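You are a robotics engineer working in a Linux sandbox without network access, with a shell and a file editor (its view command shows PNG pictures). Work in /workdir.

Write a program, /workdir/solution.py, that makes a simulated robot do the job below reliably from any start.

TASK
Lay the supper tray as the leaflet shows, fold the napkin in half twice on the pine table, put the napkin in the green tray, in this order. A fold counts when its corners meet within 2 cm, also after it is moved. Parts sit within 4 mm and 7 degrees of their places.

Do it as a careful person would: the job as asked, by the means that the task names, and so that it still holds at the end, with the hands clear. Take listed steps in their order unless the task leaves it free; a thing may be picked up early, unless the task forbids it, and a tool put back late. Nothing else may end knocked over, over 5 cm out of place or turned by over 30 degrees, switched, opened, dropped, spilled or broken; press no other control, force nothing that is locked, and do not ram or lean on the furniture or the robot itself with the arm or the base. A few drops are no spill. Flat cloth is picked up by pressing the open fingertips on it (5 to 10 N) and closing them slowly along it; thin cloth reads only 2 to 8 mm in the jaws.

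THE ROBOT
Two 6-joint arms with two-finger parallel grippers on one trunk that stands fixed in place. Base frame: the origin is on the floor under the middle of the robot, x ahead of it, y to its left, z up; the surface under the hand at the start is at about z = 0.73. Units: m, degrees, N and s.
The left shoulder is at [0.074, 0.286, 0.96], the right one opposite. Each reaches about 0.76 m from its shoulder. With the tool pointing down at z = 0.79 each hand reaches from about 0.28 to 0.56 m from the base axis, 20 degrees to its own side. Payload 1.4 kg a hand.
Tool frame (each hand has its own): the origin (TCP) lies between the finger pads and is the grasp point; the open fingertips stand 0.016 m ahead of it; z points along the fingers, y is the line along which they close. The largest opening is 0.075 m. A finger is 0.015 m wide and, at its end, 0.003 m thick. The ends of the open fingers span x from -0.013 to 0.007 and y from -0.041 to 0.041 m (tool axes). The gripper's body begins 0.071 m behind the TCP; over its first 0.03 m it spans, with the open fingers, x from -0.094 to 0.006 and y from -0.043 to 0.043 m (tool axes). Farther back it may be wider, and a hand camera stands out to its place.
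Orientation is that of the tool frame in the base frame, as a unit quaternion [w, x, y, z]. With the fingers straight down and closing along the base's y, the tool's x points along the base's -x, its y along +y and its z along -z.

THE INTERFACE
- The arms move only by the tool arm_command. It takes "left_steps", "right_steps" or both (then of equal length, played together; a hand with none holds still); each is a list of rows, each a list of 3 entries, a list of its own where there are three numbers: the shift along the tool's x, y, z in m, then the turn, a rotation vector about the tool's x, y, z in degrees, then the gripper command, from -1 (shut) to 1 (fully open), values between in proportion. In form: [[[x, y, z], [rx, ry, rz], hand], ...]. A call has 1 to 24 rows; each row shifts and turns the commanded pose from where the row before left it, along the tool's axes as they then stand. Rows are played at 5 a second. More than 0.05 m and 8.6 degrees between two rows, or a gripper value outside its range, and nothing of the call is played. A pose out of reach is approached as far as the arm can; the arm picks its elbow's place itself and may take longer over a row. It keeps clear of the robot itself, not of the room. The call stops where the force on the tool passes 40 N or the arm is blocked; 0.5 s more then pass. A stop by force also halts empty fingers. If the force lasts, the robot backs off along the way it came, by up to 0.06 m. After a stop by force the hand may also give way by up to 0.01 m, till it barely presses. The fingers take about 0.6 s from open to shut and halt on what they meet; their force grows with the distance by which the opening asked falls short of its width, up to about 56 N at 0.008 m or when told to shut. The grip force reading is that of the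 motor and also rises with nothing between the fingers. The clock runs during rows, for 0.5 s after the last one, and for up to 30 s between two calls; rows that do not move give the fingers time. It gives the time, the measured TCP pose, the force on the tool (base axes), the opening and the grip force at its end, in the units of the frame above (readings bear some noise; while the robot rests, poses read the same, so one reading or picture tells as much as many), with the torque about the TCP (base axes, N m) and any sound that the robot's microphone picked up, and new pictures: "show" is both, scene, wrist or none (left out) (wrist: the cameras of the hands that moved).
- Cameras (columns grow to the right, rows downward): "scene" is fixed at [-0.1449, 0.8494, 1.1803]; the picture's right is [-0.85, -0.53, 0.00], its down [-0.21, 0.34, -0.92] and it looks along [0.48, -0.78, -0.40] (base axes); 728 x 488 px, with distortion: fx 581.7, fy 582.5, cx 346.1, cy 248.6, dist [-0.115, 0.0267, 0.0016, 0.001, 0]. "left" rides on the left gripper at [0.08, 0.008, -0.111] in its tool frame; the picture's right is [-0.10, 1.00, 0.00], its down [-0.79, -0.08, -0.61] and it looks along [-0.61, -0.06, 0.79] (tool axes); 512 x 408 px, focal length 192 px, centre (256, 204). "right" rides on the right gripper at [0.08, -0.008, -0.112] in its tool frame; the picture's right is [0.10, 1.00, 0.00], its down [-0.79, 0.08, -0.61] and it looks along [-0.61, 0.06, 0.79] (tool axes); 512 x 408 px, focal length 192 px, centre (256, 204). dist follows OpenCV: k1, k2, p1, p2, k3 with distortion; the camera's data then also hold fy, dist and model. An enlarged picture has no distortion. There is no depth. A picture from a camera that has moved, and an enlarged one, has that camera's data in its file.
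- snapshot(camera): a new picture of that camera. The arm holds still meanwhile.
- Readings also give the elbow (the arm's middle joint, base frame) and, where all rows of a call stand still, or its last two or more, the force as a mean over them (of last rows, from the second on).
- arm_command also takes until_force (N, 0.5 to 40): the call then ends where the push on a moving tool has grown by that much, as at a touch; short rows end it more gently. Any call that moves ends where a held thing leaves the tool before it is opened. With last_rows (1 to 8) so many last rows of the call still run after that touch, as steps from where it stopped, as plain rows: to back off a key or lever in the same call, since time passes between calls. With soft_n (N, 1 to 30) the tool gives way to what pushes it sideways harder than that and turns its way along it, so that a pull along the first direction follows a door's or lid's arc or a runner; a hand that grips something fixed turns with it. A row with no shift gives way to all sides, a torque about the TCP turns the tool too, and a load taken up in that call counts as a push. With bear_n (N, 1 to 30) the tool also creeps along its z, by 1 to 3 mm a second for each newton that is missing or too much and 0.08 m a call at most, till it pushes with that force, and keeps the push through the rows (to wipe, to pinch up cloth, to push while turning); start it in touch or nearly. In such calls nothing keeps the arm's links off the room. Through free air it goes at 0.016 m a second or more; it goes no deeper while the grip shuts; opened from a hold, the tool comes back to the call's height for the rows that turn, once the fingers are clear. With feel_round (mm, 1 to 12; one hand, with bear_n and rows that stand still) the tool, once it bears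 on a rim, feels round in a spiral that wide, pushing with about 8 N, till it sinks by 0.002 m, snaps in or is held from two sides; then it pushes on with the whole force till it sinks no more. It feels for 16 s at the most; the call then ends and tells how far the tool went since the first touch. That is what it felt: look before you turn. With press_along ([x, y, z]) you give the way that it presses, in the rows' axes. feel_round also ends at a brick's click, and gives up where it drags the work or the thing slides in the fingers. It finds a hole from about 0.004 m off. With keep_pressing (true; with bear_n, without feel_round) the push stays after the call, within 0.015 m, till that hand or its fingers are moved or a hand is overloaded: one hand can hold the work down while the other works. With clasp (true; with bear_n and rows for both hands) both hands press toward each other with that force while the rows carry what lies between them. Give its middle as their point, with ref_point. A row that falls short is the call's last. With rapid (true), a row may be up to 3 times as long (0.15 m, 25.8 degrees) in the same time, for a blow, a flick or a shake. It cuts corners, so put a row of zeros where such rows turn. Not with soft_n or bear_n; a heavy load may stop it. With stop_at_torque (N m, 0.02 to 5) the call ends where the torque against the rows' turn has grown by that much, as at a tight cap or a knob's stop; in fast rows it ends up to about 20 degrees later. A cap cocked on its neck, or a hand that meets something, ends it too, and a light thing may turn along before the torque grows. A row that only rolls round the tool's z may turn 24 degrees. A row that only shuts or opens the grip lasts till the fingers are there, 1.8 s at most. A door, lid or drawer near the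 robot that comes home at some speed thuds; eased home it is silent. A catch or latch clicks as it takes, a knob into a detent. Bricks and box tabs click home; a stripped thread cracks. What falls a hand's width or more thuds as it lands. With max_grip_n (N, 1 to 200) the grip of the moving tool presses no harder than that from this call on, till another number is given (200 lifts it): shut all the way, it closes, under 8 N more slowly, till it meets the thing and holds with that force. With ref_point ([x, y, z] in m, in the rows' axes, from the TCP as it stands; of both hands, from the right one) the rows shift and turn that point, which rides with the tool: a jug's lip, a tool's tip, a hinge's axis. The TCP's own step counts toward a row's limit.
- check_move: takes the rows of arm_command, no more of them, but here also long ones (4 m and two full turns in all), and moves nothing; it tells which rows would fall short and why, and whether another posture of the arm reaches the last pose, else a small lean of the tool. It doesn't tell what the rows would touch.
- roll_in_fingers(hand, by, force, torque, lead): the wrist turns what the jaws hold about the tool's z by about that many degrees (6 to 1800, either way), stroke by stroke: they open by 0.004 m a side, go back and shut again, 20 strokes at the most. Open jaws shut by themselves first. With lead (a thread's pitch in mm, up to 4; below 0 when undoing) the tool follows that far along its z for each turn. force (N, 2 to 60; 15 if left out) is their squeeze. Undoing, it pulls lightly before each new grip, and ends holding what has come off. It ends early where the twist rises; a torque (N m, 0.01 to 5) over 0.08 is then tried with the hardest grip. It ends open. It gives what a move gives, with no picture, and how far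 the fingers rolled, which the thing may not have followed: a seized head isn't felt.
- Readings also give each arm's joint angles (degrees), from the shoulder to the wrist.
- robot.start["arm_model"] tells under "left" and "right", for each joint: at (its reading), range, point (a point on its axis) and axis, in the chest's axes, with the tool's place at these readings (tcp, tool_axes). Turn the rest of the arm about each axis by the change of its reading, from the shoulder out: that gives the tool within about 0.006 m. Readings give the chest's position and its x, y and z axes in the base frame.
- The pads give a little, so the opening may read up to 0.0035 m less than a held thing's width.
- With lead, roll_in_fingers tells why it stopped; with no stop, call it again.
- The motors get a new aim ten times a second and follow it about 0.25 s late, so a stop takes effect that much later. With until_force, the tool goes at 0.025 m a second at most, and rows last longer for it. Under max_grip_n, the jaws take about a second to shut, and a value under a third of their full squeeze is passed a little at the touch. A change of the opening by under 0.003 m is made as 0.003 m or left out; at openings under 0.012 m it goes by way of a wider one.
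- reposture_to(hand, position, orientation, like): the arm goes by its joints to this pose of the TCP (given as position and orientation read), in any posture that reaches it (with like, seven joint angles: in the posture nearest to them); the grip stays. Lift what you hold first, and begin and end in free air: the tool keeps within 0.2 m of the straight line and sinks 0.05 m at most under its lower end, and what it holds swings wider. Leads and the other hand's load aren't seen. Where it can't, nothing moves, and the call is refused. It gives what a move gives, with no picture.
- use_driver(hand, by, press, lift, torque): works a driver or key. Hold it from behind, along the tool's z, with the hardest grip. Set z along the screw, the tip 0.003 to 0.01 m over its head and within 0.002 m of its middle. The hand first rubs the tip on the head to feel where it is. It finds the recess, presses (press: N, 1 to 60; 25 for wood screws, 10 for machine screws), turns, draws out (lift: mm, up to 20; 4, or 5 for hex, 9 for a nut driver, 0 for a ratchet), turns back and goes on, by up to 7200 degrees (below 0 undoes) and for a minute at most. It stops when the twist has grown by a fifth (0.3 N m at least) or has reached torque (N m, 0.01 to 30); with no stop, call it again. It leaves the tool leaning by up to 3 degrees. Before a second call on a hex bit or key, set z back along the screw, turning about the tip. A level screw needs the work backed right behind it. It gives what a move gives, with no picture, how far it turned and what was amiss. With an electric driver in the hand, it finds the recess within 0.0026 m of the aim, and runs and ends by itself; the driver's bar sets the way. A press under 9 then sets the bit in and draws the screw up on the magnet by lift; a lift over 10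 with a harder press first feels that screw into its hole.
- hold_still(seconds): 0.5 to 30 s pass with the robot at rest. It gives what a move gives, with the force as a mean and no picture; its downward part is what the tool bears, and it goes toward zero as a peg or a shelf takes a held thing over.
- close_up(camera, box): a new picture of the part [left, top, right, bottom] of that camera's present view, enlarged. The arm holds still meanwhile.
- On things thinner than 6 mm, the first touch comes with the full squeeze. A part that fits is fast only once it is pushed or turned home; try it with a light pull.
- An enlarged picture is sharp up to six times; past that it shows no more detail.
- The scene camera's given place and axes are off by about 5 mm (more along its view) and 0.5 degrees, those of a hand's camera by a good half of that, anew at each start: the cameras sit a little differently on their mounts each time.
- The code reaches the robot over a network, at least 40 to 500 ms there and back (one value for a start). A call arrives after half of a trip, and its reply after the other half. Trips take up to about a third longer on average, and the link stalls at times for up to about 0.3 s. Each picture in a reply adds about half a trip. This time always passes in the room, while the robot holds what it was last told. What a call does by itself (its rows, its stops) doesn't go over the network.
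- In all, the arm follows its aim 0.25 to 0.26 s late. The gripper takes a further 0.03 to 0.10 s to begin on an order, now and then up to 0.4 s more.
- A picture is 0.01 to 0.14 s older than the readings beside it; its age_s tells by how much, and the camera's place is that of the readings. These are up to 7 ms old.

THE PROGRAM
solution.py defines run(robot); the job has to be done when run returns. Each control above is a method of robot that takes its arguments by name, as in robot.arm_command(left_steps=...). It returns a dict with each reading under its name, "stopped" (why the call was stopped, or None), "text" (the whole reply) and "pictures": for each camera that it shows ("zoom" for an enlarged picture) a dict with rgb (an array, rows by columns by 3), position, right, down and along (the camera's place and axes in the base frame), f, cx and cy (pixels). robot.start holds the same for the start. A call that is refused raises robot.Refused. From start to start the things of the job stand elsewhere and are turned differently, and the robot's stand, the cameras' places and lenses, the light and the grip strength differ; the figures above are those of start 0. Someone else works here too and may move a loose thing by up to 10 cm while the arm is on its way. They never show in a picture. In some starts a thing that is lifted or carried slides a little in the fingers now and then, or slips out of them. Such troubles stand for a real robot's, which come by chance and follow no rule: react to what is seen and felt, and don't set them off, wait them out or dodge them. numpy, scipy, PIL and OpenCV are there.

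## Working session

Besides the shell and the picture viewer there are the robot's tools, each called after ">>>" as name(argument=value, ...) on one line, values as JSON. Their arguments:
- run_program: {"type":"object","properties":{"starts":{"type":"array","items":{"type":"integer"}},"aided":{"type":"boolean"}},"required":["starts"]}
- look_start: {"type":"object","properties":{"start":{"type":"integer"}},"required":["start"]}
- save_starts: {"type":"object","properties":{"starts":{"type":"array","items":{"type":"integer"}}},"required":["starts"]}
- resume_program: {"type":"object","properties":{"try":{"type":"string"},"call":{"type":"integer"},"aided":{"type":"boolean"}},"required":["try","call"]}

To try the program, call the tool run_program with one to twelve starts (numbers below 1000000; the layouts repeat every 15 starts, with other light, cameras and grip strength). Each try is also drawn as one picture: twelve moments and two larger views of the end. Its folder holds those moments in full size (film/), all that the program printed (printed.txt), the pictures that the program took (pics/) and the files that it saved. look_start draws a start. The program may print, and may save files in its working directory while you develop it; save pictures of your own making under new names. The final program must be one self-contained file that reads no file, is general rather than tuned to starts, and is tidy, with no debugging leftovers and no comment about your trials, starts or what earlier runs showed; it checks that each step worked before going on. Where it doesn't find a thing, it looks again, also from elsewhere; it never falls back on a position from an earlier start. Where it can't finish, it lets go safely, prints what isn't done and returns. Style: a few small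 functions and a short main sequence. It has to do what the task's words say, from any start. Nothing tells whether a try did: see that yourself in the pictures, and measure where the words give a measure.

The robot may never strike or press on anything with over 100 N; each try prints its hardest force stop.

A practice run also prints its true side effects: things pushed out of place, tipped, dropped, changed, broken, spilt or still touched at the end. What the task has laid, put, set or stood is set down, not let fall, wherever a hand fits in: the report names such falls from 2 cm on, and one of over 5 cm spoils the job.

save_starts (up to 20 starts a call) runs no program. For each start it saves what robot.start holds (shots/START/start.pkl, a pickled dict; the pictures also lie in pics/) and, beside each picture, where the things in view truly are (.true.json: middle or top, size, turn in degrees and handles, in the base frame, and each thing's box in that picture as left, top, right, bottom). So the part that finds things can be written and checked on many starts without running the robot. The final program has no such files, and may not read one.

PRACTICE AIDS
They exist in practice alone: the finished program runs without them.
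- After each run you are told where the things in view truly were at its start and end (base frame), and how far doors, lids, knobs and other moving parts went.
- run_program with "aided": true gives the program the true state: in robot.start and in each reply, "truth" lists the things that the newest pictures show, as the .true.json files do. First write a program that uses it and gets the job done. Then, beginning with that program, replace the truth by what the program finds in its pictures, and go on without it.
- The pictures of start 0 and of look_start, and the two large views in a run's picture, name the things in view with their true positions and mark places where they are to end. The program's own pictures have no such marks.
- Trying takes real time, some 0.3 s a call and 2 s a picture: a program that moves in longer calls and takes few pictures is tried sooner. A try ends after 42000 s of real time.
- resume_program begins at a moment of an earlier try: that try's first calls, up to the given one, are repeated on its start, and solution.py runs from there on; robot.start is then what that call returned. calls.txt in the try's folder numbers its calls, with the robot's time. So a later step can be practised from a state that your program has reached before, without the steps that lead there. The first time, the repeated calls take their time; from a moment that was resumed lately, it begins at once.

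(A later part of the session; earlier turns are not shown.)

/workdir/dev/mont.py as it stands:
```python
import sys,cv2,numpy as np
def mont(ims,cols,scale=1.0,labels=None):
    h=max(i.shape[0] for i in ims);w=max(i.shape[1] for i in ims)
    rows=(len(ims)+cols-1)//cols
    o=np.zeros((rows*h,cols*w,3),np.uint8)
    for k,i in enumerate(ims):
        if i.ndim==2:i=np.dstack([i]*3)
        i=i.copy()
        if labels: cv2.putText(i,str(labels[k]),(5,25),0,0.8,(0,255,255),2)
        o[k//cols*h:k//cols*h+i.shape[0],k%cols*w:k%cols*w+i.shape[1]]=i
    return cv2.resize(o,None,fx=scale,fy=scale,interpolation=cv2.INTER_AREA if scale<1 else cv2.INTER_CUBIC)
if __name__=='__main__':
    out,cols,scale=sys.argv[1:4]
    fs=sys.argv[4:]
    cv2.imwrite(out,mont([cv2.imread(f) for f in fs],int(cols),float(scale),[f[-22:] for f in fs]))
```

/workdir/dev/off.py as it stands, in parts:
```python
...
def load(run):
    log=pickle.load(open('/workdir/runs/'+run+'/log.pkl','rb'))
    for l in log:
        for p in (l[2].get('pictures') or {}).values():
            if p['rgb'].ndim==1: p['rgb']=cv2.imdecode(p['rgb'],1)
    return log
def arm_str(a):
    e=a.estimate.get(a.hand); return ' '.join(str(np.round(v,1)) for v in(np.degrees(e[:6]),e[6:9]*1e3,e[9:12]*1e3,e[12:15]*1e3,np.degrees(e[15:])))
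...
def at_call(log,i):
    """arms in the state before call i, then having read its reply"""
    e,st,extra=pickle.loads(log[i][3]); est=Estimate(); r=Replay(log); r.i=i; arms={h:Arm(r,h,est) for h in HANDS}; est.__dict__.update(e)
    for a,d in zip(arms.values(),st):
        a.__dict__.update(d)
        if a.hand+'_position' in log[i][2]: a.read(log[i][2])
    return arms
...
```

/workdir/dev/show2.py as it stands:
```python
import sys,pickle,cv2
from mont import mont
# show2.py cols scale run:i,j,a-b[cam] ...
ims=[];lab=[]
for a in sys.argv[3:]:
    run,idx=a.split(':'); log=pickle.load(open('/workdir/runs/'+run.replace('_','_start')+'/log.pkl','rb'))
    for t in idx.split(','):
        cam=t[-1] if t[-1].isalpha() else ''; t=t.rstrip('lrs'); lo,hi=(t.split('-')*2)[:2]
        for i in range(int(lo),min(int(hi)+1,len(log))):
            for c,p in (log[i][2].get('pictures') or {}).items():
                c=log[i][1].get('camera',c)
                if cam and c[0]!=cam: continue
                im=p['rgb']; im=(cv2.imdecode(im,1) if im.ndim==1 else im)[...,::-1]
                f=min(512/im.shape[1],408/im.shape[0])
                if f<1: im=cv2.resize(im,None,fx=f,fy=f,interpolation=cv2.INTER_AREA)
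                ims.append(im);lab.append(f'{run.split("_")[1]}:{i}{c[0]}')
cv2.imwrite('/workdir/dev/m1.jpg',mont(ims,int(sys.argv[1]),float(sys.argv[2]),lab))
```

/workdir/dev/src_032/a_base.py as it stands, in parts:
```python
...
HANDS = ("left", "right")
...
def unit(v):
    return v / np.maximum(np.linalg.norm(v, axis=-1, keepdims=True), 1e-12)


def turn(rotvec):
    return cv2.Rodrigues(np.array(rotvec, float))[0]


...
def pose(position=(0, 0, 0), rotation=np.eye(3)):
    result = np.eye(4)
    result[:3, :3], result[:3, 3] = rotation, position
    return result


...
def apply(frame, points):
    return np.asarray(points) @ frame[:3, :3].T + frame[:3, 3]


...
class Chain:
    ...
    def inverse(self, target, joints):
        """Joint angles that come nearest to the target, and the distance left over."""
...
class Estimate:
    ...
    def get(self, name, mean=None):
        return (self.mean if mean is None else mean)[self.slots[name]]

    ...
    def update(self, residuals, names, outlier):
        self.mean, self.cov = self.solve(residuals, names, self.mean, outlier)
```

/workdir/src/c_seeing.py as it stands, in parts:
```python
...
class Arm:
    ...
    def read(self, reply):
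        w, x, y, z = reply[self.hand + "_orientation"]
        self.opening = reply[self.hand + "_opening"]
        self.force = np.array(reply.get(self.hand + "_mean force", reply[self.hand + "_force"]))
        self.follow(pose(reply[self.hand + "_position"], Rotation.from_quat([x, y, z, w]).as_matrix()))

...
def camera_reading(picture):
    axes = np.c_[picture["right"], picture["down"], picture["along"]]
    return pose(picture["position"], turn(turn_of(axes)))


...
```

View /workdir/dev/m1.jpg

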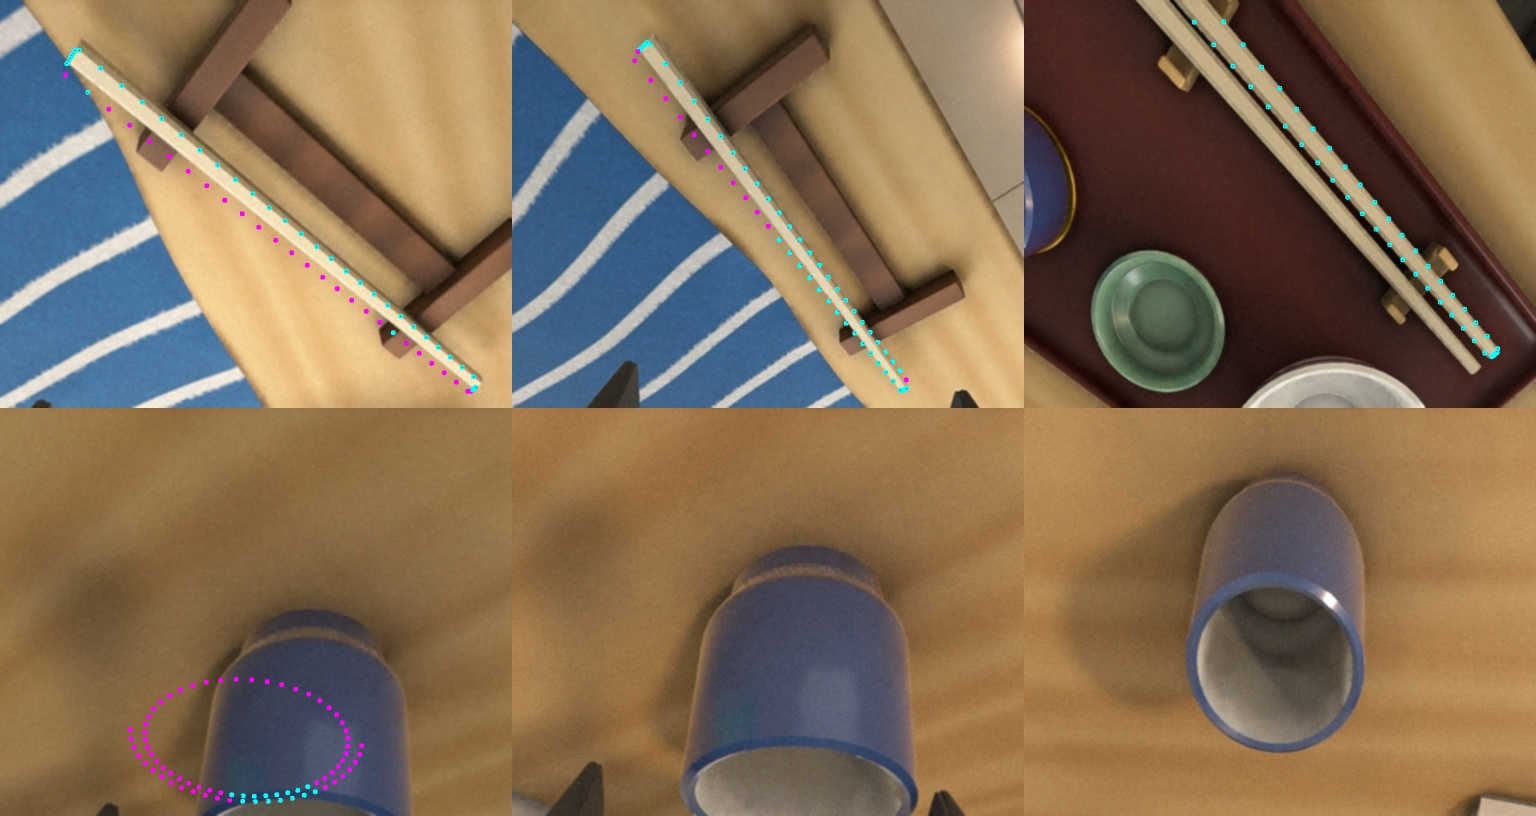

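```bash
cd /workdir/dev; sed -n 200,300p ../runs/032_start139/out.txt | cut -c1-150
```

```text
#96 t=104.8   r8 [ 0.649 -0.372  0.824] F[-3.4, 0.7, -1.2] o=74.9 g=0
#97 snapshot {'camera': 'right'}
#98 close_up {'camera': 'right', 'box': [211, 84, 323, 199]}
   fit r tea cup 75 75 75 0.09 arm [-0.3 -0.  -1.4] [0.  0.1 0. ] at [ 0.6622 -0.3668  0.73  ] [-0.2 -0.4  0. ]
#99 t=106.3   r3 [ 0.667 -0.368  0.825] F[-4.1, -0.7, 0.1] o=74.9 g=0
   steer [2.8 0.1 6.6]
#100 close_up {'camera': 'right', 'box': [198, 73, 316, 194]}
Trying the tea cup again: the tea cup is no longer there
#101 t=108.9  stopped in row 6 (right hand): the arm was blocked; the commanded pose is now the measured one r6 [ 0.617 -0.364  0.817] F[3.1, 0.4, -0.
   way 0 0.5 0.0 0.012
#103 t=111.1   r7 [ 0.594 -0.352  0.926] F[0.5, 0.0, -0.9] o=74.9 g=0
#104 snapshot {'camera': 'right'}
   spot tea cup 0.54 0.14 [ 0.558 -0.358]
#105 close_up {'camera': 'right', 'box': [203, 0, 307, 104]}
   fit r tea cup 78 30 18 0.83 arm [-0.   0.   0.1] [-0.  0. -0.] at [ 0.5602 -0.3593  0.73  ] [ 0. -0.  0.]
   fit r tea cup 78 30 19 0.83 arm [-0.   0.   0.1] [-0.  0. -0.] at [ 0.5602 -0.3593  0.73  ] [ 0. -0.  0.]
   way 0 0.5 0.0 0.012
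#107 t=113.2   r5 [ 0.527 -0.326  0.945] F[3.1, -0.4, 0.7] o=74.9 g=0
#108 snapshot {'camera': 'right'}
   spot tea cup 0.56 0.12 [ 0.632 -0.364]
#109 close_up {'camera': 'right', 'box': [207, 120, 271, 184]}
   fit r tea cup 74 74 74 0.09 arm [-0.3  0.   1.2] [-0.  -0.2  0. ] at [ 0.6483 -0.3657  0.7298] [-0.1  0.4  0. ]
   off tea cup [235.1  62.9  -5.2] 0.4
#110 t=114.6   r2 [ 0.528 -0.326  0.946] F[1.9, 0.2, 0.7] o=74.9 g=0
   plan tea cup 2.06 tilt 30 spins -45 -45
   way 0 0.5 0.0 0.012
#114 t=118.4   r8 [ 0.645 -0.365  0.832] F[1.8, -0.6, -0.7] o=74.9 g=0
#115 snapshot {'camera': 'right'}
#116 close_up {'camera': 'right', 'box': [211, 82, 319, 194]}
   fit r tea cup 63 63 63 0.09 arm [-0.3  0.1 -1.8] [0.  0.1 0. ] at [ 0.6601 -0.3681  0.7301] [-0.1 -0.3 -0. ]
#117 t=120.0   r4 [ 0.671 -0.371  0.835] F[-4.5, -0.2, 0.1] o=74.9 g=0
   steer [ 8.9 -0.8 15.4]
#118 close_up {'camera': 'right', 'box': [191, 54, 311, 182]}
   fit r tea cup 76 22 14 0.7 arm [-0.1 -0.1  0. ] [-0.  0. -0.] at [ 0.6654 -0.3617  0.7301] [ 0. -0.  0.]
   fit r tea cup 76 18 10 0.71 arm [-0.  -0.1  0. ] [-0. -0. -0.] at [ 0.6632 -0.3648  0.7301] [0. 0. 0.]
Trying the tea cup again: the tea cup is no longer there
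#119 t=122.5  stopped in row 6 (right hand): the arm was blocked; the commanded pose is now the measured one r6 [ 0.624 -0.366  0.84 ] F[-4.4, 0.3, -1
   way 0 0.5 0.0 0.012
#121 t=124.7   r7 [ 0.595 -0.35   0.928] F[4.3, 0.4, 2.5] o=74.9 g=0
#122 snapshot {'camera': 'right'}
   spot tea cup 0.45 0.11 [ 0.556 -0.364]
#123 close_up {'camera': 'right', 'box': [193, 0, 301, 97]}
   fit r tea cup 74 27 15 0.86 arm [ 0.  -0.   0.1] [-0.  0. -0.] at [ 0.5551 -0.3597  0.73  ] [ 0. -0. -0.]
   fit r tea cup 78 24 15 0.81 arm [-0.  -0.   0.1] [-0. -0. -0.] at [ 0.5561 -0.3621  0.73  ] [ 0.  0. -0.]
   way 0 0.5 0.0 0.012
#125 t=126.8   r5 [ 0.528 -0.328  0.942] F[3.7, -0.8, 0.8] o=74.9 g=0
#126 snapshot {'camera': 'right'}
   spot tea cup 0.58 0.1 [ 0.64  -0.366]
#127 close_up {'camera': 'right', 'box': [206, 127, 270, 191]}
   fit r tea cup 74 74 74 0.09 arm [-0.1 -0.   0.2] [ 0. -0. -0.] at [ 0.6526 -0.3661  0.73  ] [-0.1 -0.   0. ]
   off tea cup [239.6  62.4  -5. ] 0.1
#128 t=128.2   r2 [ 0.529 -0.328  0.943] F[2.5, -0.5, 0.3] o=74.9 g=0
   plan tea cup 2.08 tilt 30 spins -45 -45
   way 0 0.5 0.0 0.012
#132 t=132.0   r8 [ 0.652 -0.368  0.842] F[-2.6, 1.0, 0.1] o=74.9 g=0
#133 snapshot {'camera': 'right'}
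#134 close_up {'camera': 'right', 'box': [211, 68, 319, 184]}
Trying the tea cup again: the tea cup is no longer there
#135 t=134.0   r6 [ 0.648 -0.367  0.896] F[-1.5, 0.3, -0.1] o=74.9 g=0
   way 0 0.5 0.0 0.012
#137 t=136.2   r7 [ 0.584 -0.349  0.93 ] F[3.7, -0.3, 0.7] o=74.9 g=0
#138 snapshot {'camera': 'right'}
   spot tea cup 0.52 0.15 [ 0.558 -0.362]
#139 close_up {'camera': 'right', 'box': [199, 0, 297, 110]}
   fit r tea cup 77 31 20 0.81 arm [-0.  -0.   0.1] [-0.  0. -0.] at [ 0.5606 -0.3597  0.73  ] [ 0. -0.  0.]
   fit r tea cup 77 29 18 0.69 arm [-0.  -0.   0.1] [-0.  0. -0.] at [ 0.5606 -0.3599  0.73  ] [ 0. -0.  0.]
   way 0 0.5 0.0 0.012
#141 t=138.3   r5 [ 0.528 -0.325  0.943] F[-1.4, 0.6, 0.3] o=74.9 g=0
#142 snapshot {'camera': 'right'}
   fit r tray 35 35 35 0.09 arm [-0.7 -0.4 -0.3] [-0.1  0.1  0. ] at [ 0.3829 -0.3367  0.73  ] [-0.   0.   0.5]
   spot tea cup 0.58 0.09 [ 0.656 -0.366]
#143 close_up {'camera': 'right', 'box': [208, 136, 272, 200]}
   fit r tea cup 74 74 74 0.09 arm [ 0.3  0.  -0.4] [ 0.   0.1 -0. ] at [ 0.6549 -0.3665  0.7301] [-0.1 -0.2 -0. ]
   off tea cup [241.8  61.9  -4.9] 0.2
#144 t=139.7   r2 [ 0.528 -0.325  0.943] F[1.9, -0.2, 1.6] o=74.9 g=0
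   plan tea cup 2.1 tilt 30 spins -30 -30
   way 0 0.5 0.0 0.012
#148 t=143.5   r8 [ 0.651 -0.364  0.834] F[-1.2, 0.8, -0.1] o=74.9 g=0
#149 snapshot {'camera': 'right'}
#150 close_up {'camera': 'right', 'box': [206, 77, 315, 193]}
   fit r tea cup 76 76 76 0.09 arm [0.  0.  0.1] [0. 0. 0.] at [ 0.6572 -0.3691  0.73  ] [-0.2 -0.2  0. ]
#151 t=145.0   r3 [ 0.665 -0.371  0.825] F[0.9, 1.2, -0.6] o=74.9 g=0
   steer [ 5.1 -0.3  5.8]
#152 close_up {'camera': 'right', 'box': [198, 66, 319, 194]}
   fit r tea cup 76 76 75 0.1 arm [ 0.  -0.   0.3] [0. 0. 0.] at [ 0.6583 -0.3695  0.73  ] [-0.1 -0.2  0. ]
#153 t=146.6   r4 [ 0.662 -0.372  0.801] F[-2.4, -0.1, 0.8] o=74.9 g=0
   steer [ 1.4 -1.3  0.5]
#154 t=147.5   r2 [ 0.659 -0.371  0.784] F[1.5, -0.9, 0.3] o=74.9 g=0
   steer [-2.  -0.5 -4.3]
#155 snapshot {'camera': 'right'}
   ERR tea cup est-true [ 2.1 -2.1 -0.3] true-place [243.   61.   -4.7] tilt 0.2 0 yaw -0.5 129.0
#156 t=149.7 {'max_grip_n': 30}  r4 [ 0.66  -0.371  0.787] F[-1.3, -0.2, -0.3] o=51.8 g=26
   way 0.026 0.5 0.0 0.012
#158 t=151.1   r4 [ 0.657 -0.37   0.803] F[2.4, 0.2, -1.2] o=51.8 g=26
#159 t=154.5   r14 [ 0.416 -0.434  0.817] F[2.1, -0.6, -2.3] o=51.5 g=30
#160 snapshot {'camera': 'right'}
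   fit r tray 103 77 73 0.19 arm [ 2.1  2.  -0.8] [0. 0. 0.] at [ 0.3827 -0.3367  0.73  ] [-0.   0.   0.4]
#161 close_up {'camera': 'right', 'box': [195, 115, 324, 236]}
   fit r tea cup 86 81 81 0.1 arm [ 0.3 -0.2 -0. ] [0. 0. 0.] at [ 0.4156 -0.4254  0.7592] [-0.4 -1.1  0.3]
   ERR tea cup est-true [ 0.4  0.4 -1.1] true-place [ 1.   5.  25.3] tilt 1.1 1 yaw -0.1 125.0
#162 t=155.9   r2 [ 0.416 -0.44   0.815] F[-0.1, 1.1, -0.7] o=51.5 g=29
```

```bash
cd /workdir/dev; cat > t44.py <<'E'
exec(open("off.py").read())
log=load('032_start139')
for n in (79,82,84,85,87,96,99,101,103,114,117,119,132,148,151,153,154):
    a=at_call(log,n)['right']; st=pickle.loads(log[n][3])[1][1]; aim=st['aim']
    for s in log[n][1]['right_steps']: aim=aim@pose(s[0],turn(np.radians(s[1])))
    q=a.chain.inverse(aim,a.chain.home)
    print(n,log[n][2]['right_joint angles'],'own',np.degrees(a.joints).round(1),'aim',np.degrees(q[0]).round(1),round(q[1],4),aim[:3,3].round(3),a.reading[:3,3].round(3))
print(arm_str(a)); print(np.degrees(a.chain.limits).T)
E
python3 t44.py
```

```text
79 [-5.4, 61.3, 0.0, 49.4, 36.6, 101.3, 23.8] own [ -5.4  61.4  49.3  36.7 101.4  23.8] aim [ 14.   87.2  16.4  36.1  99.6 -26.2] 0.0638 [ 0.788 -0.167  0.856] [ 0.654 -0.372  0.832]
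82 [-5.1, 64.3, 0.0, 44.5, 36.8, 101.5, 24.0] own [ -5.1  64.4  44.4  36.8 101.5  23.9] aim [ -4.4  67.5  41.8  35.8 102.3  24.4] 0.0 [ 0.676 -0.365  0.817] [ 0.668 -0.37   0.831]
84 [-4.8, 64.1, 0.0, 51.6, 31.1, 102.0, 24.4] own [ -4.8  64.1  51.8  31.  101.9  24.4] aim [ -4.3  65.1  55.6  26.7 102.4  24.9] 0.0 [ 0.654 -0.362  0.774] [ 0.659 -0.367  0.8  ]
85 [-4.7, 64.8, 0.0, 51.4, 29.8, 102.0, 24.4] own [ -4.7  64.8  51.4  29.7 102.   24.4] aim [ -4.5  66.9  50.9  28.4 101.8  24.5] 0.0 [ 0.665 -0.364  0.78 ] [ 0.663 -0.367  0.796]
87 [-4.5, 62.5, 0.0, 43.7, 40.1, 102.0, 24.5] own [ -4.5  62.6  43.4  40.3 102.1  24.6] aim [ -4.5  69.6  16.4  61.7 102.   24.5] 0.0279 [ 0.663 -0.364  0.913] [ 0.663 -0.364  0.849]
96 [-4.5, 64.5, 0.0, 44.1, 43.2, 108.0, 38.5] own [ -4.5  64.6  44.   43.3 108.   38.4] aim [ -6.6  42.2 124.9 323.  120.9  76.6] 0.7595 [ 0.698 -0.423  0.744] [ 0.649 -0.372  0.824]
99 [-4.0, 69.1, 0.0, 35.5, 45.2, 108.5, 39.1] own [ -3.9  69.1  35.6  45.1 108.6  39.2] aim [ -3.2  80.2  16.4  53.8 109.8  40.2] 0.0043 [ 0.678 -0.364  0.812] [ 0.667 -0.368  0.825]
101 [-3.9, 68.6, 0.0, 35.1, 58.2, 108.5, 39.1] own [ -3.9  68.6  35.2  58.1 108.5  39.1] aim [ -3.6  76.3  16.4  80.1 109.1  39.6] 0.0328 [ 0.65  -0.365  0.943] [ 0.617 -0.364  0.817]
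103 [-5.8, 44.2, 0.0, 57.8, 48.6, 90.1, 2.8] own [-5.8 44.2 57.8 48.5 90.   2.8] aim [-12.5  40.1  39.5  72.1  64.6 -36.3] 0.0 [ 0.559 -0.361  1.042] [ 0.594 -0.352  0.926]
114 [-3.8, 61.6, 0.0, 48.2, 41.7, 108.4, 39.3] own [ -3.8  61.4  48.5  41.4 108.4  39.3] aim [-10.9  74.7  42.4 391.  124.5  73.1] 0.2411 [ 0.732 -0.49   0.752] [ 0.645 -0.365  0.832]
117 [-4.1, 68.3, 0.0, 35.4, 44.6, 108.7, 39.3] own [ -4.1  68.2  35.7  44.4 108.7  39.3] aim [ -4.5  94.7  16.4  67.1 108.9  38.9] 0.005 [ 0.684 -0.376  0.808] [ 0.671 -0.371  0.835]
119 [-3.9, 66.9, 0.0, 33.8, 58.8, 108.8, 39.2] own [ -4.   67.2  33.3  59.1 108.8  39.2] aim [ -4.1 108.6  16.4 137.6 108.8  39.1] 1.6313 [ 0.651 -0.37   0.948] [ 0.624 -0.366  0.84 ]
132 [-4.1, 62.6, 0.0, 44.1, 43.7, 108.3, 38.9] own [ -4.1  62.5  44.4  43.5 108.4  38.8] aim [-10.9  66.6  57.8 380.1 124.7  72.8] 0.3284 [ 0.739 -0.492  0.76 ] [ 0.652 -0.368  0.842]
148 [-4.7, 60.0, 0.0, 51.5, 35.9, 101.4, 24.1] own [ -4.8  59.9  51.7  35.7 101.4  24.1] aim [-10.2 165.   16.4 175.6 114.4  41.4] 3.0797 [ 0.777 -0.472  0.772] [ 0.651 -0.364  0.834]
151 [-5.2, 63.2, 0.0, 47.9, 34.4, 101.7, 24.3] own [ -5.2  63.2  47.9  34.5 101.7  24.3] aim [ -5.8  67.3  45.4  33.5 102.   24.2] 0.0 [ 0.668 -0.379  0.801] [ 0.665 -0.371  0.825]
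153 [-5.3, 65.1, 0.0, 49.5, 31.8, 101.7, 24.0] own [ -5.3  65.   49.7  31.8 101.6  24. ] aim [ -5.6  66.8  52.4  29.1 101.6  23.6] 0.0 [ 0.653 -0.374  0.771] [ 0.662 -0.372  0.801]
154 [-5.2, 65.8, 0.0, 51.9, 29.3, 101.7, 24.0] own [ -5.3  65.8  51.9  29.3 101.7  24. ] aim [ -5.3  66.1  53.8  27.  101.7  24. ] 0.0 [ 0.657 -0.371  0.773] [ 0.659 -0.371  0.784]
[ 0.4  0.1  0.4  5.3  0.7 -1.9] [23.2 -1.9 -5.5] [ 1.  -0.1 -6. ] [ 0.6 -0.9  5.1] [0.1 0.2 0.1]
[[-148.  -88.    2.  -88.    2. -118.]
 [ 173.  118.  175.   88.  178.  118.]]
```

```bash
cd /workdir/dev; sed -i '/for s in log\[n\]/d' t44.py; python3 t44.py | sed 's/\[-[0-9., ]*\] own//'; cat > t45.py <<'E'
import pickle,glob,numpy as np
for d in sorted(glob.glob('/workdir/runs/032_*')):
    log=pickle.load(open(d+'/log.pkl','rb'))
    print(d[-3:],sorted((l[2][h+'_joint angles'][3],n,h[0]) for n,l in enumerate(log) for h in('left','right') if h+'_steps' in l[1] and 't' in l[2] and l[0]=='arm_command')[:5])
log=pickle.load(open('/workdir/runs/032_start139/log.pkl','rb'))
for n in (99,101): print(np.round([np.hstack(r) for r in log[n][1]['right_steps']],4)); print(log[n][2]['text'][:200])
E
python3 t45.py
```

```text
79  [ -5.4  61.4  49.3  36.7 101.4  23.8] aim [ -5.3  61.1  48.8  36.8 101.5  23.8] 0.0 [ 0.656 -0.371  0.838] [ 0.654 -0.372  0.832]
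82  [ -5.1  64.4  44.4  36.8 101.5  23.9] aim [ -4.8  64.1  45.7  36.1 101.9  24.1] 0.0 [ 0.666 -0.368  0.827] [ 0.668 -0.37   0.831]
84  [ -4.8  64.1  51.8  31.  101.9  24.4] aim [ -4.6  64.2  51.   31.2 102.2  24.5] 0.0 [ 0.662 -0.365  0.803] [ 0.659 -0.367  0.8  ]
85  [ -4.7  64.8  51.4  29.7 102.   24.4] aim [ -4.5  65.5  51.2  29.8 102.   24.5] 0.0 [ 0.662 -0.364  0.791] [ 0.663 -0.367  0.796]
87  [ -4.5  62.6  43.4  40.3 102.1  24.6] aim [ -4.5  62.3  43.3  40.7 102.   24.5] 0.0 [ 0.663 -0.364  0.853] [ 0.663 -0.364  0.849]
96  [ -4.5  64.6  44.   43.3 108.   38.4] aim [ -4.2  64.4  42.   44.4 108.5  39. ] 0.0 [ 0.654 -0.37   0.836] [ 0.649 -0.372  0.824]
99  [ -3.9  69.1  35.6  45.1 108.6  39.2] aim [ -3.7  69.7  35.1  46.  109.1  39.6] 0.0 [ 0.664 -0.367  0.821] [ 0.667 -0.368  0.825]
101  [ -3.9  68.6  35.2  58.1 108.5  39.1] aim [ -3.6  67.4  25.8  57.2 109.1  39.6] 0.0 [ 0.658 -0.366  0.883] [ 0.617 -0.364  0.817]
103  [-5.8 44.2 57.8 48.5 90.   2.8] aim [-5.9 43.1 59.2 46.9 89.6  2.6] 0.0 [ 0.595 -0.352  0.931] [ 0.594 -0.352  0.926]
114  [ -3.8  61.4  48.5  41.4 108.4  39.3] aim [ -3.9  62.9  44.9  43.2 108.6  39.3] 0.0 [ 0.651 -0.367  0.836] [ 0.645 -0.365  0.832]
117  [ -4.1  68.2  35.7  44.4 108.7  39.3] aim [ -4.2  69.7  35.7  45.3 108.8  39.1] 0.0 [ 0.664 -0.371  0.819] [ 0.671 -0.371  0.835]
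119  [ -4.   67.2  33.3  59.1 108.8  39.2] aim [ -4.2  66.8  25.9  56.8 108.8  39.1] 0.0 [ 0.659 -0.371  0.888] [ 0.624 -0.366  0.84 ]
132  [ -4.1  62.5  44.4  43.5 108.4  38.8] aim [ -3.9  64.6  41.2  44.9 108.6  39.3] 0.0 [ 0.655 -0.368  0.838] [ 0.652 -0.368  0.842]
148  [ -4.8  59.9  51.7  35.7 101.4  24.1] aim [ -4.9  61.   48.5  37.  101.7  24.3] 0.0 [ 0.658 -0.367  0.84 ] [ 0.651 -0.364  0.834]
151  [ -5.2  63.2  47.9  34.5 101.7  24.3] aim [ -5.4  63.6  48.7  34.6 101.9  24.2] 0.0 [ 0.659 -0.373  0.816] [ 0.665 -0.371  0.825]
153  [ -5.3  65.   49.7  31.8 101.6  24. ] aim [ -5.5  65.1  50.7  31.7 101.7  23.9] 0.0 [ 0.657 -0.373  0.795] [ 0.662 -0.372  0.801]
154  [ -5.3  65.8  51.9  29.3 101.7  24. ] aim [ -5.4  65.5  52.1  29.3 101.7  24. ] 0.0 [ 0.659 -0.372  0.786] [ 0.659 -0.371  0.784]
[ 0.4  0.1  0.4  5.3  0.7 -1.9] [23.2 -1.9 -5.5] [ 1.  -0.1 -6. ] [ 0.6 -0.9  5.1] [0.1 0.2 0.1]
[[-148.  -88.    2.  -88.    2. -118.]
 [ 173.  118.  175.   88.  178.  118.]]
136 [(40.3, 54, 'r'), (42.9, 51, 'r'), (43.4, 62, 'r'), (43.9, 225, 'l'), (44.9, 56, 'r')]
137 [(32.5, 252, 'r'), (39.2, 246, 'l'), (39.8, 253, 'r'), (40.0, 254, 'r'), (40.6, 79, 'r')]
138 [(45.3, 231, 'l'), (48.4, 237, 'r'), (48.6, 238, 'r'), (48.7, 113, 'r'), (49.1, 239, 'r')]
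139 [(22.4, 464, 'r'), (30.6, 466, 'r'), (30.8, 465, 'r'), (31.4, 399, 'r'), (31.4, 467, 'r')]
140 [(36.5, 217, 'r'), (37.2, 218, 'r'), (37.5, 239, 'l'), (38.7, 85, 'r'), (38.8, 13, 'r')]
141 [(24.2, 261, 'r'), (33.9, 260, 'r'), (38.7, 60, 'r'), (39.5, 248, 'r'), (40.6, 51, 'r')]
142 [(34.8, 224, 'r'), (35.7, 13, 'r'), (35.9, 16, 'r'), (40.3, 218, 'l'), (40.9, 225, 'r')]
144 [(38.3, 215, 'r'), (41.8, 210, 'r'), (42.9, 211, 'r'), (43.0, 214, 'r'), (43.2, 209, 'r')]
145 [(50.8, 3, 'l'), (64.9, 3, 'r'), (99.6, 1, 'l'), (103.5, 2, 'l'), (103.5, 4, 'l')]
147 [(32.8, 267, 'l'), (35.6, 229, 'l'), (38.4, 113, 'l'), (40.4, 58, 'r'), (40.5, 48, 'r')]
148 [(40.6, 237, 'l'), (43.4, 209, 'l'), (48.0, 215, 'r'), (50.7, 239, 'l'), (50.8, 217, 'r')]
149 [(31.8, 239, 'r'), (32.5, 130, 'r'), (35.6, 240, 'r'), (35.8, 53, 'r'), (36.3, 241, 'r')]
[[-2.000e-04  3.800e-03  3.900e-03 -5.570e-02 -2.934e-01  1.491e-01
   1.000e+00]
 [-2.000e-04  3.800e-03  3.900e-03 -5.570e-02 -2.934e-01  1.491e-01
   1.000e+00]
 [-2.000e-04  3.800e-03  3.900e-03 -5.570e-02 -2.934e-01  1.491e-01
   1.000e+00]]
t: 106.3
left_position: [0.3377, 0.4013, 0.9265]
left_orientation: [0.034, 0.0, 0.999, -0.011]
left_force: [-0.2, 0.3, -0.4]
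left_wrist_torque: [0.0, -0.04, 0.02]
left_opening: 0.0749
left_grip_force:
[[-0.0056  0.001  -0.0082  0.      0.     -0.      1.    ]
 [-0.0056  0.001  -0.0082  0.      0.     -0.      1.    ]
 [-0.0056  0.001  -0.0082  0.      0.     -0.      1.    ]
 [-0.0033 -0.0016 -0.0101  0.      0.     -0.      1.    ]
 [-0.0033 -0.0016 -0.0101  0.      0.     -0.      1.    ]
 [-0.0056  0.001  -0.0082  0.      0.     -0.      1.    ]]
t: 108.9
left_position: [0.3377, 0.4011, 0.9265]
left_orientation: [0.034, 0.0, 0.999, -0.011]
left_force: [0.8, -0.5, 0.1]
left_wrist_torque: [0.0, 0.04, 0.03]
left_opening: 0.0749
left_grip_force: 0
```

```bash
cd /workdir/dev; cat > t45.py <<'E'
exec(open("off.py").read())
for d in sorted(glob.glob('/workdir/runs/03[012]_*')):
    log=pickle.load(open(d+'/log.pkl','rb')); out=[]
    def rd(r,h):
        w,x,y,z=r[h+'_orientation']; return pose(r[h+'_position'],Rotation.from_quat([x,y,z,w]).as_matrix())
    M={h:np.linalg.inv(rd(log[0][2],h))@camera_reading(log[0][2]['pictures'][h]) for h in HANDS}; cur={}
    for n,l in enumerate(log):
        r=l[2]; h=l[1].get('camera')
        if h in HANDS:
            P=r['pictures']; T=camera_reading(P.get('zoom') or P[h])@np.linalg.inv(M[h]); dd=np.linalg.norm((T-cur[h])[:3,3])*1e3; cur[h]=T
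            out.append((round(float(dd),1),n,J[h]))
        elif 'left_position' in r and l[0]!='check_move': cur={h:rd(r,h) for h in HANDS}; J={h:r[h+'_joint angles'][3] for h in HANDS}
    if out: print(d[-3:],'median',np.median([o[0] for o in out]),sorted(out)[::-1][:8])
E
python3 t45.py
```

```text
106 median 0.3 [(2.4, 218, 87.6), (2.2, 217, 87.6), (2.1, 56, 46.4), (1.6, 475, 54.5), (1.6, 246, 119.4), (1.4, 119, 90.8), (1.1, 299, 142.1), (0.9, 453, 154.5)]
107 median 0.6 [(1.9, 160, 102.4), (1.6, 149, 97.7), (1.5, 124, 111.7), (1.5, 98, 128.5), (1.3, 62, 125.5), (1.3, 17, 83.4), (1.2, 71, 124.3), (1.2, 50, 83.9)]
108 median 0.4 [(2.5, 241, 82.3), (1.8, 227, 74.0), (1.6, 246, 84.9), (1.5, 292, 50.3), (1.2, 181, 159.8), (1.2, 120, 93.6), (1.2, 88, 136.1), (1.1, 240, 82.3)]
110 median 0.4 [(1.6, 23, 84.5), (1.3, 41, 130.7), (1.1, 62, 129.2), (0.9, 81, 40.5), (0.8, 180, 94.4), (0.8, 176, 131.0), (0.8, 133, 136.6), (0.8, 118, 74.8)]
111 median 0.4 [(1.8, 47, 42.4), (1.4, 50, 39.6), (1.3, 73, 133.7), (1.1, 82, 74.4), (1.1, 32, 138.5), (1.1, 23, 97.1), (0.9, 100, 115.3), (0.9, 64, 134.9)]
112 median 0.4 [(2.0, 159, 83.4), (1.5, 91, 139.6), (1.3, 92, 139.6), (1.3, 50, 57.1), (1.1, 236, 47.9), (1.1, 9, 62.2), (1.0, 161, 85.8), (1.0, 130, 95.1)]
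114 median 0.5 [(1.7, 161, 78.7), (1.4, 32, 135.2), (1.2, 99, 117.7), (1.0, 90, 115.7), (1.0, 84, 68.6), (0.9, 190, 94.7), (0.8, 256, 41.9), (0.8, 151, 89.6)]
115 median 0.4 [(1.7, 23, 72.2), (1.6, 80, 47.1), (1.5, 32, 135.6), (1.1, 71, 106.2), (1.1, 38, 137.3), (1.1, 28, 132.8), (1.0, 68, 108.9), (0.9, 83, 50.0)]
118 median 0.5 [(2.0, 48, 56.2), (1.1, 128, 79.1), (1.1, 124, 78.9), (1.1, 23, 76.3), (0.9, 175, 48.4), (0.9, 157, 53.8), (0.9, 84, 77.0), (0.9, 59, 137.1)]
119 median 0.4 [(2.0, 55, 42.9), (1.8, 52, 37.1), (1.6, 94, 129.3), (1.5, 224, 111.6), (1.3, 288, 32.0), (1.0, 236, 134.9), (0.8, 211, 140.2), (0.8, 162, 123.2)]
124 median 0.5 [(1.9, 83, 50.9), (1.5, 223, 110.7), (1.5, 162, 94.3), (1.4, 263, 134.0), (1.3, 262, 134.0), (1.3, 41, 136.0), (1.2, 222, 110.7), (1.1, 53, 54.3)]
132 median 0.45 [(1.7, 508, 60.9), (1.2, 426, 109.4), (1.1, 53, 43.3), (1.0, 101, 119.3), (1.0, 41, 135.0), (0.9, 527, 46.0), (0.9, 83, 93.7), (0.9, 50, 39.4)]
136 median 0.5 [(1.8, 176, 90.8), (1.4, 58, 45.5), (1.3, 95, 125.7), (1.1, 163, 91.1), (0.9, 170, 86.6), (0.8, 201, 154.7), (0.8, 196, 152.2), (0.8, 195, 152.2)]
137 median 0.4 [(1.4, 153, 97.1), (1.2, 207, 145.7), (1.2, 192, 142.0), (1.2, 128, 111.4), (1.1, 227, 148.6), (1.1, 172, 145.6), (1.0, 232, 109.5), (1.0, 198, 146.0)]
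138 median 0.6 [(1.8, 21, 85.1), (1.2, 163, 69.4), (1.2, 160, 67.5), (1.2, 149, 153.8), (1.2, 131, 81.4), (1.2, 86, 55.1), (1.2, 73, 135.6), (1.1, 166, 71.6)]
139 median 0.5 [(4.0, 123, 61.9), (4.0, 98, 44.1), (3.8, 109, 72.2), (3.4, 115, 48.2), (3.1, 133, 44.1), (2.7, 127, 72.2), (2.6, 134, 44.1), (2.6, 100, 35.5)]
140 median 0.6 [(1.5, 181, 130.6), (1.3, 160, 83.9), (1.2, 21, 81.5), (1.1, 197, 94.8), (1.1, 122, 75.3), (1.1, 32, 128.1), (1.0, 128, 79.4), (1.0, 45, 127.1)]
141 median 0.4 [(1.3, 83, 76.5), (1.3, 63, 130.1), (1.1, 75, 133.7), (1.0, 142, 151.5), (0.9, 128, 107.3), (0.9, 49, 43.1), (0.8, 193, 99.4), (0.7, 194, 99.4)]
142 median 0.4 [(1.9, 135, 94.6), (1.8, 249, 54.7), (1.8, 21, 60.2), (1.5, 227, 41.5), (1.2, 230, 44.2), (1.2, 55, 57.7), (1.1, 140, 135.1), (1.1, 14, 35.7)]
144 median 0.55 [(1.5, 202, 94.4), (1.4, 224, 45.1), (1.4, 192, 133.7), (1.1, 84, 65.3), (1.1, 81, 62.7), (1.1, 29, 133.4), (1.0, 164, 80.5), (1.0, 141, 136.6)]
147 median 0.45 [(1.3, 212, 157.2), (1.3, 197, 156.2), (1.3, 83, 91.4), (1.2, 159, 158.4), (1.2, 19, 86.4), (1.0, 70, 141.9), (1.0, 64, 140.9), (0.9, 206, 152.6)]
148 median 0.4 [(1.4, 240, 50.7), (1.4, 138, 83.9), (1.3, 9, 87.2), (1.2, 184, 94.5), (1.2, 102, 139.2), (1.2, 84, 75.2), (1.1, 199, 120.1), (1.0, 120, 78.0)]
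149 median 0.6 [(1.5, 69, 128.0), (1.4, 181, 96.8), (1.4, 106, 112.3), (1.2, 268, 43.6), (1.2, 266, 36.7), (1.2, 204, 143.5), (1.2, 200, 146.5), (1.2, 142, 104.9)]
```

```bash
cd /workdir/dev; python3 show2.py 4 0.75 032_139:90,97,104,108,122,133,138,142; python3 - <<'E'
import pickle,numpy as np
log=pickle.load(open('/workdir/runs/032_start139/log.pkl','rb'))
for n in (90,91,97,98,100,104,105,108,109,116,118,122,123,133,134,138,139):
    p=list(log[n][2]['pictures'].values())[0]; print(n,np.round(p['position'],3),np.round(p['along'],3),p.get('age_s'))
for n in (89,103,121,137): print(n,log[n][2]['right_joint angles'],log[n][2]['right_wrist_torque'])
E
```

```text
90 [ 0.469 -0.34   0.986] [ 0.93  -0.061 -0.363] 0.042
91 [ 0.47  -0.34   0.987] [ 0.932 -0.062 -0.356] 0.039
97 [ 0.552 -0.288  0.873] [ 0.715 -0.616 -0.331] 0.033
98 [ 0.553 -0.288  0.876] [ 0.718 -0.616 -0.324] 0.02
100 [ 0.567 -0.284  0.869] [ 0.723 -0.621 -0.303] 0.04
104 [ 0.469 -0.343  0.984] [ 0.919 -0.061 -0.389] 0.047
105 [ 0.47  -0.343  0.984] [ 0.922 -0.062 -0.383] 0.044
108 [ 0.409 -0.322  1.015] [ 0.88  -0.02  -0.475] 0.039
109 [ 0.411 -0.322  1.017] [ 0.884 -0.02  -0.466] 0.047
116 [ 0.546 -0.281  0.878] [ 0.714 -0.619 -0.327] 0.044
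118 [ 0.571 -0.285  0.877] [ 0.728 -0.626 -0.28 ] 0.032
122 [ 0.468 -0.342  0.981] [ 0.933 -0.061 -0.355] 0.022
123 [ 0.47  -0.343  0.983] [ 0.936 -0.062 -0.346] 0.032
133 [ 0.552 -0.284  0.887] [ 0.721 -0.618 -0.313] 0.046
134 [ 0.551 -0.284  0.886] [ 0.719 -0.618 -0.318] 0.033
138 [ 0.46  -0.34   0.986] [ 0.92  -0.061 -0.386] 0.031
139 [ 0.46  -0.34   0.987] [ 0.919 -0.061 -0.389] 0.028
89 [-5.5, 42.6, 0.0, 60.2, 46.6, 90.1, 3.1] [0.01, -0.02, -0.04]
103 [-5.8, 44.2, 0.0, 57.8, 48.6, 90.1, 2.8] [0.02, 0.0, 0.01]
121 [-5.6, 42.0, 0.0, 61.9, 44.4, 90.0, 2.8] [0.02, 0.03, 0.0]
137 [-5.6, 41.1, 0.0, 62.3, 46.9, 90.1, 2.9] [-0.01, 0.05, 0.0]
```

View /workdir/dev/m1.jpg

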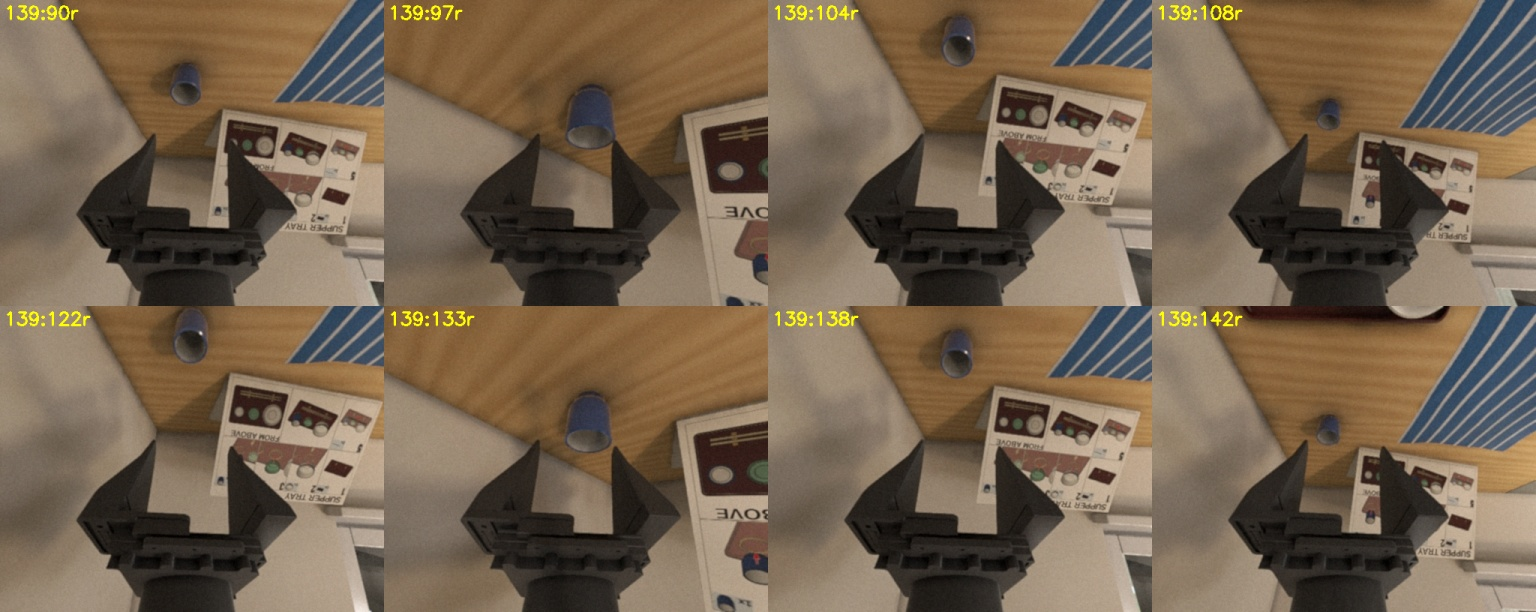

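```bash
cd /workdir/dev
cat > t46.py <<'E'
exec(open("off.py").read())
for d in sorted(glob.glob('/workdir/runs/03[012]_*')):
    log=pickle.load(open(d+'/log.pkl','rb'))
    if len(log)<20: continue
    arms=at_call(log,len(log)-1); s=''
    for h,a in arms.items():
        c=a.chain; out=[]
        wrist=apply(np.linalg.inv(c.tool),c.points[3]); L=np.linalg.norm(np.cross(c.points[2]-c.points[1],c.axes[1]))+np.linalg.norm(np.cross(c.points[3]-c.points[2],c.axes[1]))
        for n,l in enumerate(log[:-1]):
            if l[0]=='arm_command' and h+'_steps' in l[1] and l[2][h+'_joint angles'][3]<62 and n>5:
                e,st,_=pickle.loads(log[n+1][3]); a.estimate.__dict__.update(e); a.__dict__.update(st[HANDS.index(h)])
                bend=a.joints[2]+a.estimate.get(h)[2]-np.radians(13.8); u=unit((a.reading[:3,3]-c.points[0])*[1,1,0])
                out.append((round(float(L*(1-np.cos(bend/2))-u@a.estimate.get(h)[6:9])*1e3),n,round(np.degrees(a.joints[2]))))
        s+=' %s %s %s'%(h[0],(a.estimate.get(h)[6:9]*1e3).round(),sorted(out)[:4])
    print(d[-3:],c.points[0].round(4),s)
E
python3 t46.py
```

```text
106 [ 0.0601 -0.2997  0.9192]  l [  4.   2. -11.] [(6, 114, 38), (11, 113, 43), (12, 490, 41), (13, 463, 43)] r [-0. -1. -6.] [(7, 114, 31), (12, 113, 38), (16, 49, 42), (17, 52, 42)]
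107 [ 0.0601 -0.2999  0.919 ]  l [-2. -7. -2.] [(16, 110, 44), (21, 109, 48)] r [ 1. -4. -5.] [(23, 110, 47), (29, 109, 52), (46, 106, 62)]
108 [ 0.0599 -0.3     0.9193]  l [-3.  1. -4.] [(16, 283, 41), (24, 310, 49), (32, 312, 54), (38, 110, 58)] r [-0. -5.  1.] [(21, 110, 45), (24, 289, 46), (26, 76, 52), (26, 79, 52)]
110 [ 0.06   -0.3001  0.9191]  l [-6.  7. -2.] [(10, 232, 26), (13, 235, 30), (20, 229, 39), (26, 231, 45)] r [ 4.  7. -1.] [(-2, 229, 29), (1, 235, 33), (3, 232, 35), (5, 217, 38)]
111 [ 0.0601 -0.3001  0.9192]  l [-16.   6.  -3.] [] r [21.  9. -8.] [(-13, 58, 32), (-6, 49, 40), (-6, 52, 40), (-6, 54, 40)]
112 [ 0.06   -0.3     0.9191]  l [ 6. -2. -7.] [(5, 263, 38), (6, 199, 40), (11, 113, 44), (13, 265, 45)] r [ 2. -9.  0.] [(6, 214, 26), (10, 205, 32), (10, 207, 33), (10, 242, 32)]
114 [ 0.06   -0.3001  0.9191]  l [-9. -2. -4.] [(18, 207, 37), (20, 213, 39), (21, 255, 42), (23, 215, 42)] r [10.  2. -1.] [(-6, 207, 28), (-1, 213, 35), (0, 219, 36), (2, 228, 38)]
115 [ 0.0598 -0.2998  0.919 ]  l [-13.   5.  -4.] [(53, 107, 59), (53, 108, 59), (53, 109, 59), (53, 110, 59)] r [-10.   4.  -4.] [(29, 76, 44), (32, 79, 47), (33, 81, 48), (35, 84, 49)]
118 [ 0.06   -0.3001  0.919 ]  l [10.  3. -7.] [(10, 172, 42), (12, 145, 46), (17, 174, 48), (21, 111, 54)] r [ 3. -7. -1.] [(19, 111, 45), (23, 110, 48), (26, 46, 53), (26, 151, 49)]
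119 [ 0.06   -0.3     0.9193]  l [ 1. -8. -4.] [(14, 144, 46), (14, 260, 46), (14, 266, 45), (14, 267, 45)] r [ 6. -6. -3.] [(0, 24, 28), (3, 40, 33), (3, 292, 29), (4, 32, 34)]
124 [ 0.0598 -0.3001  0.919 ]  l [ 5. -6. -7.] [(-5, 373, 24), (0, 379, 34), (5, 378, 40), (7, 372, 41)] r [24. -1. -3.] [(-18, 373, 29), (-16, 379, 31), (-13, 110, 36), (-13, 323, 36)]
132 [ 0.06   -0.2999  0.919 ]  l [ 7.  4. -9.] [(9, 492, 39), (11, 493, 42), (13, 495, 43), (13, 496, 44)] r [ 9.  4. -7.] [(3, 46, 38), (5, 49, 39), (7, 116, 43), (8, 56, 42)]
136 [ 0.0599 -0.2999  0.919 ]  l [  2.   3. -10.] [(15, 225, 44), (16, 123, 45), (18, 117, 47), (19, 218, 47)] r [-2. -2. -5.] [(15, 54, 40), (18, 51, 43), (18, 62, 43), (20, 56, 45)]
137 [ 0.06  -0.3    0.919]  l [-2. -5. -5.] [(12, 246, 39), (13, 274, 42), (17, 113, 44), (21, 276, 48)] r [ 3. -5. -3.] [(7, 252, 33), (12, 79, 41), (14, 253, 40), (14, 254, 40)]
138 [ 0.0599 -0.3001  0.9192]  l [-2. -2. -3.] [(19, 231, 45), (41, 113, 60)] r [-0. -5.  1.] [(26, 113, 49), (26, 237, 48), (27, 79, 52), (27, 238, 49)]
139 [ 0.06   -0.2999  0.9193]  l [ 6. -4. -6.] [(3, 411, 37), (4, 405, 39), (4, 443, 39), (4, 472, 39)] r [24. -2. -3.] [(-19, 464, 23), (-16, 135, 33), (-15, 119, 33), (-15, 399, 32)]
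140 [ 0.0601 -0.3     0.9191]  l [-4.  6. -7.] [(18, 239, 38), (22, 211, 43), (23, 204, 43), (27, 206, 47)] r [4. 8. 0.] [(1, 217, 36), (2, 218, 37), (3, 219, 39), (7, 221, 42)]
141 [ 0.06   -0.3001  0.9192]  l [-16.   6.  -1.] [(33, 247, 44), (33, 254, 43), (38, 248, 47), (39, 249, 48)] r [20.  6. -4.] [(-18, 261, 25), (-13, 260, 34), (-9, 248, 39), (-7, 60, 39)]
142 [ 0.0601 -0.2999  0.919 ]  l [ 7. -1. -6.] [(6, 218, 40), (15, 246, 47), (26, 248, 55), (31, 117, 58)] r [  3. -10.  -1.] [(9, 13, 36), (9, 16, 36), (12, 224, 35), (13, 82, 43)]
144 [ 0.06   -0.3002  0.9192]  l [-8. -0. -4.] [(27, 209, 45), (27, 242, 46), (29, 215, 47), (30, 214, 48)] r [13.  3. -0.] [(-1, 215, 38), (3, 210, 42), (4, 209, 43), (4, 211, 43)]
147 [ 0.06   -0.3002  0.9192]  l [ 8.  4. -4.] [(4, 229, 35), (6, 267, 33), (7, 113, 39), (9, 112, 41)] r [ 8.  4. -9.] [(7, 48, 41), (7, 51, 40), (7, 58, 41), (8, 56, 42)]
148 [ 0.06   -0.2999  0.9191]  l [10.  4. -7.] [(10, 209, 43), (10, 237, 41), (23, 239, 51), (25, 234, 53)] r [ 2. -6. -1.] [(25, 215, 48), (26, 48, 52), (28, 110, 51), (29, 216, 51)]
149 [ 0.0598 -0.3     0.9191]  l [  2. -10.  -4.] [(2, 265, 37), (10, 267, 44), (14, 226, 46), (16, 227, 48)] r [ 4. -8. -4.] [(5, 130, 32), (8, 53, 36), (8, 239, 32), (9, 56, 37)]
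```

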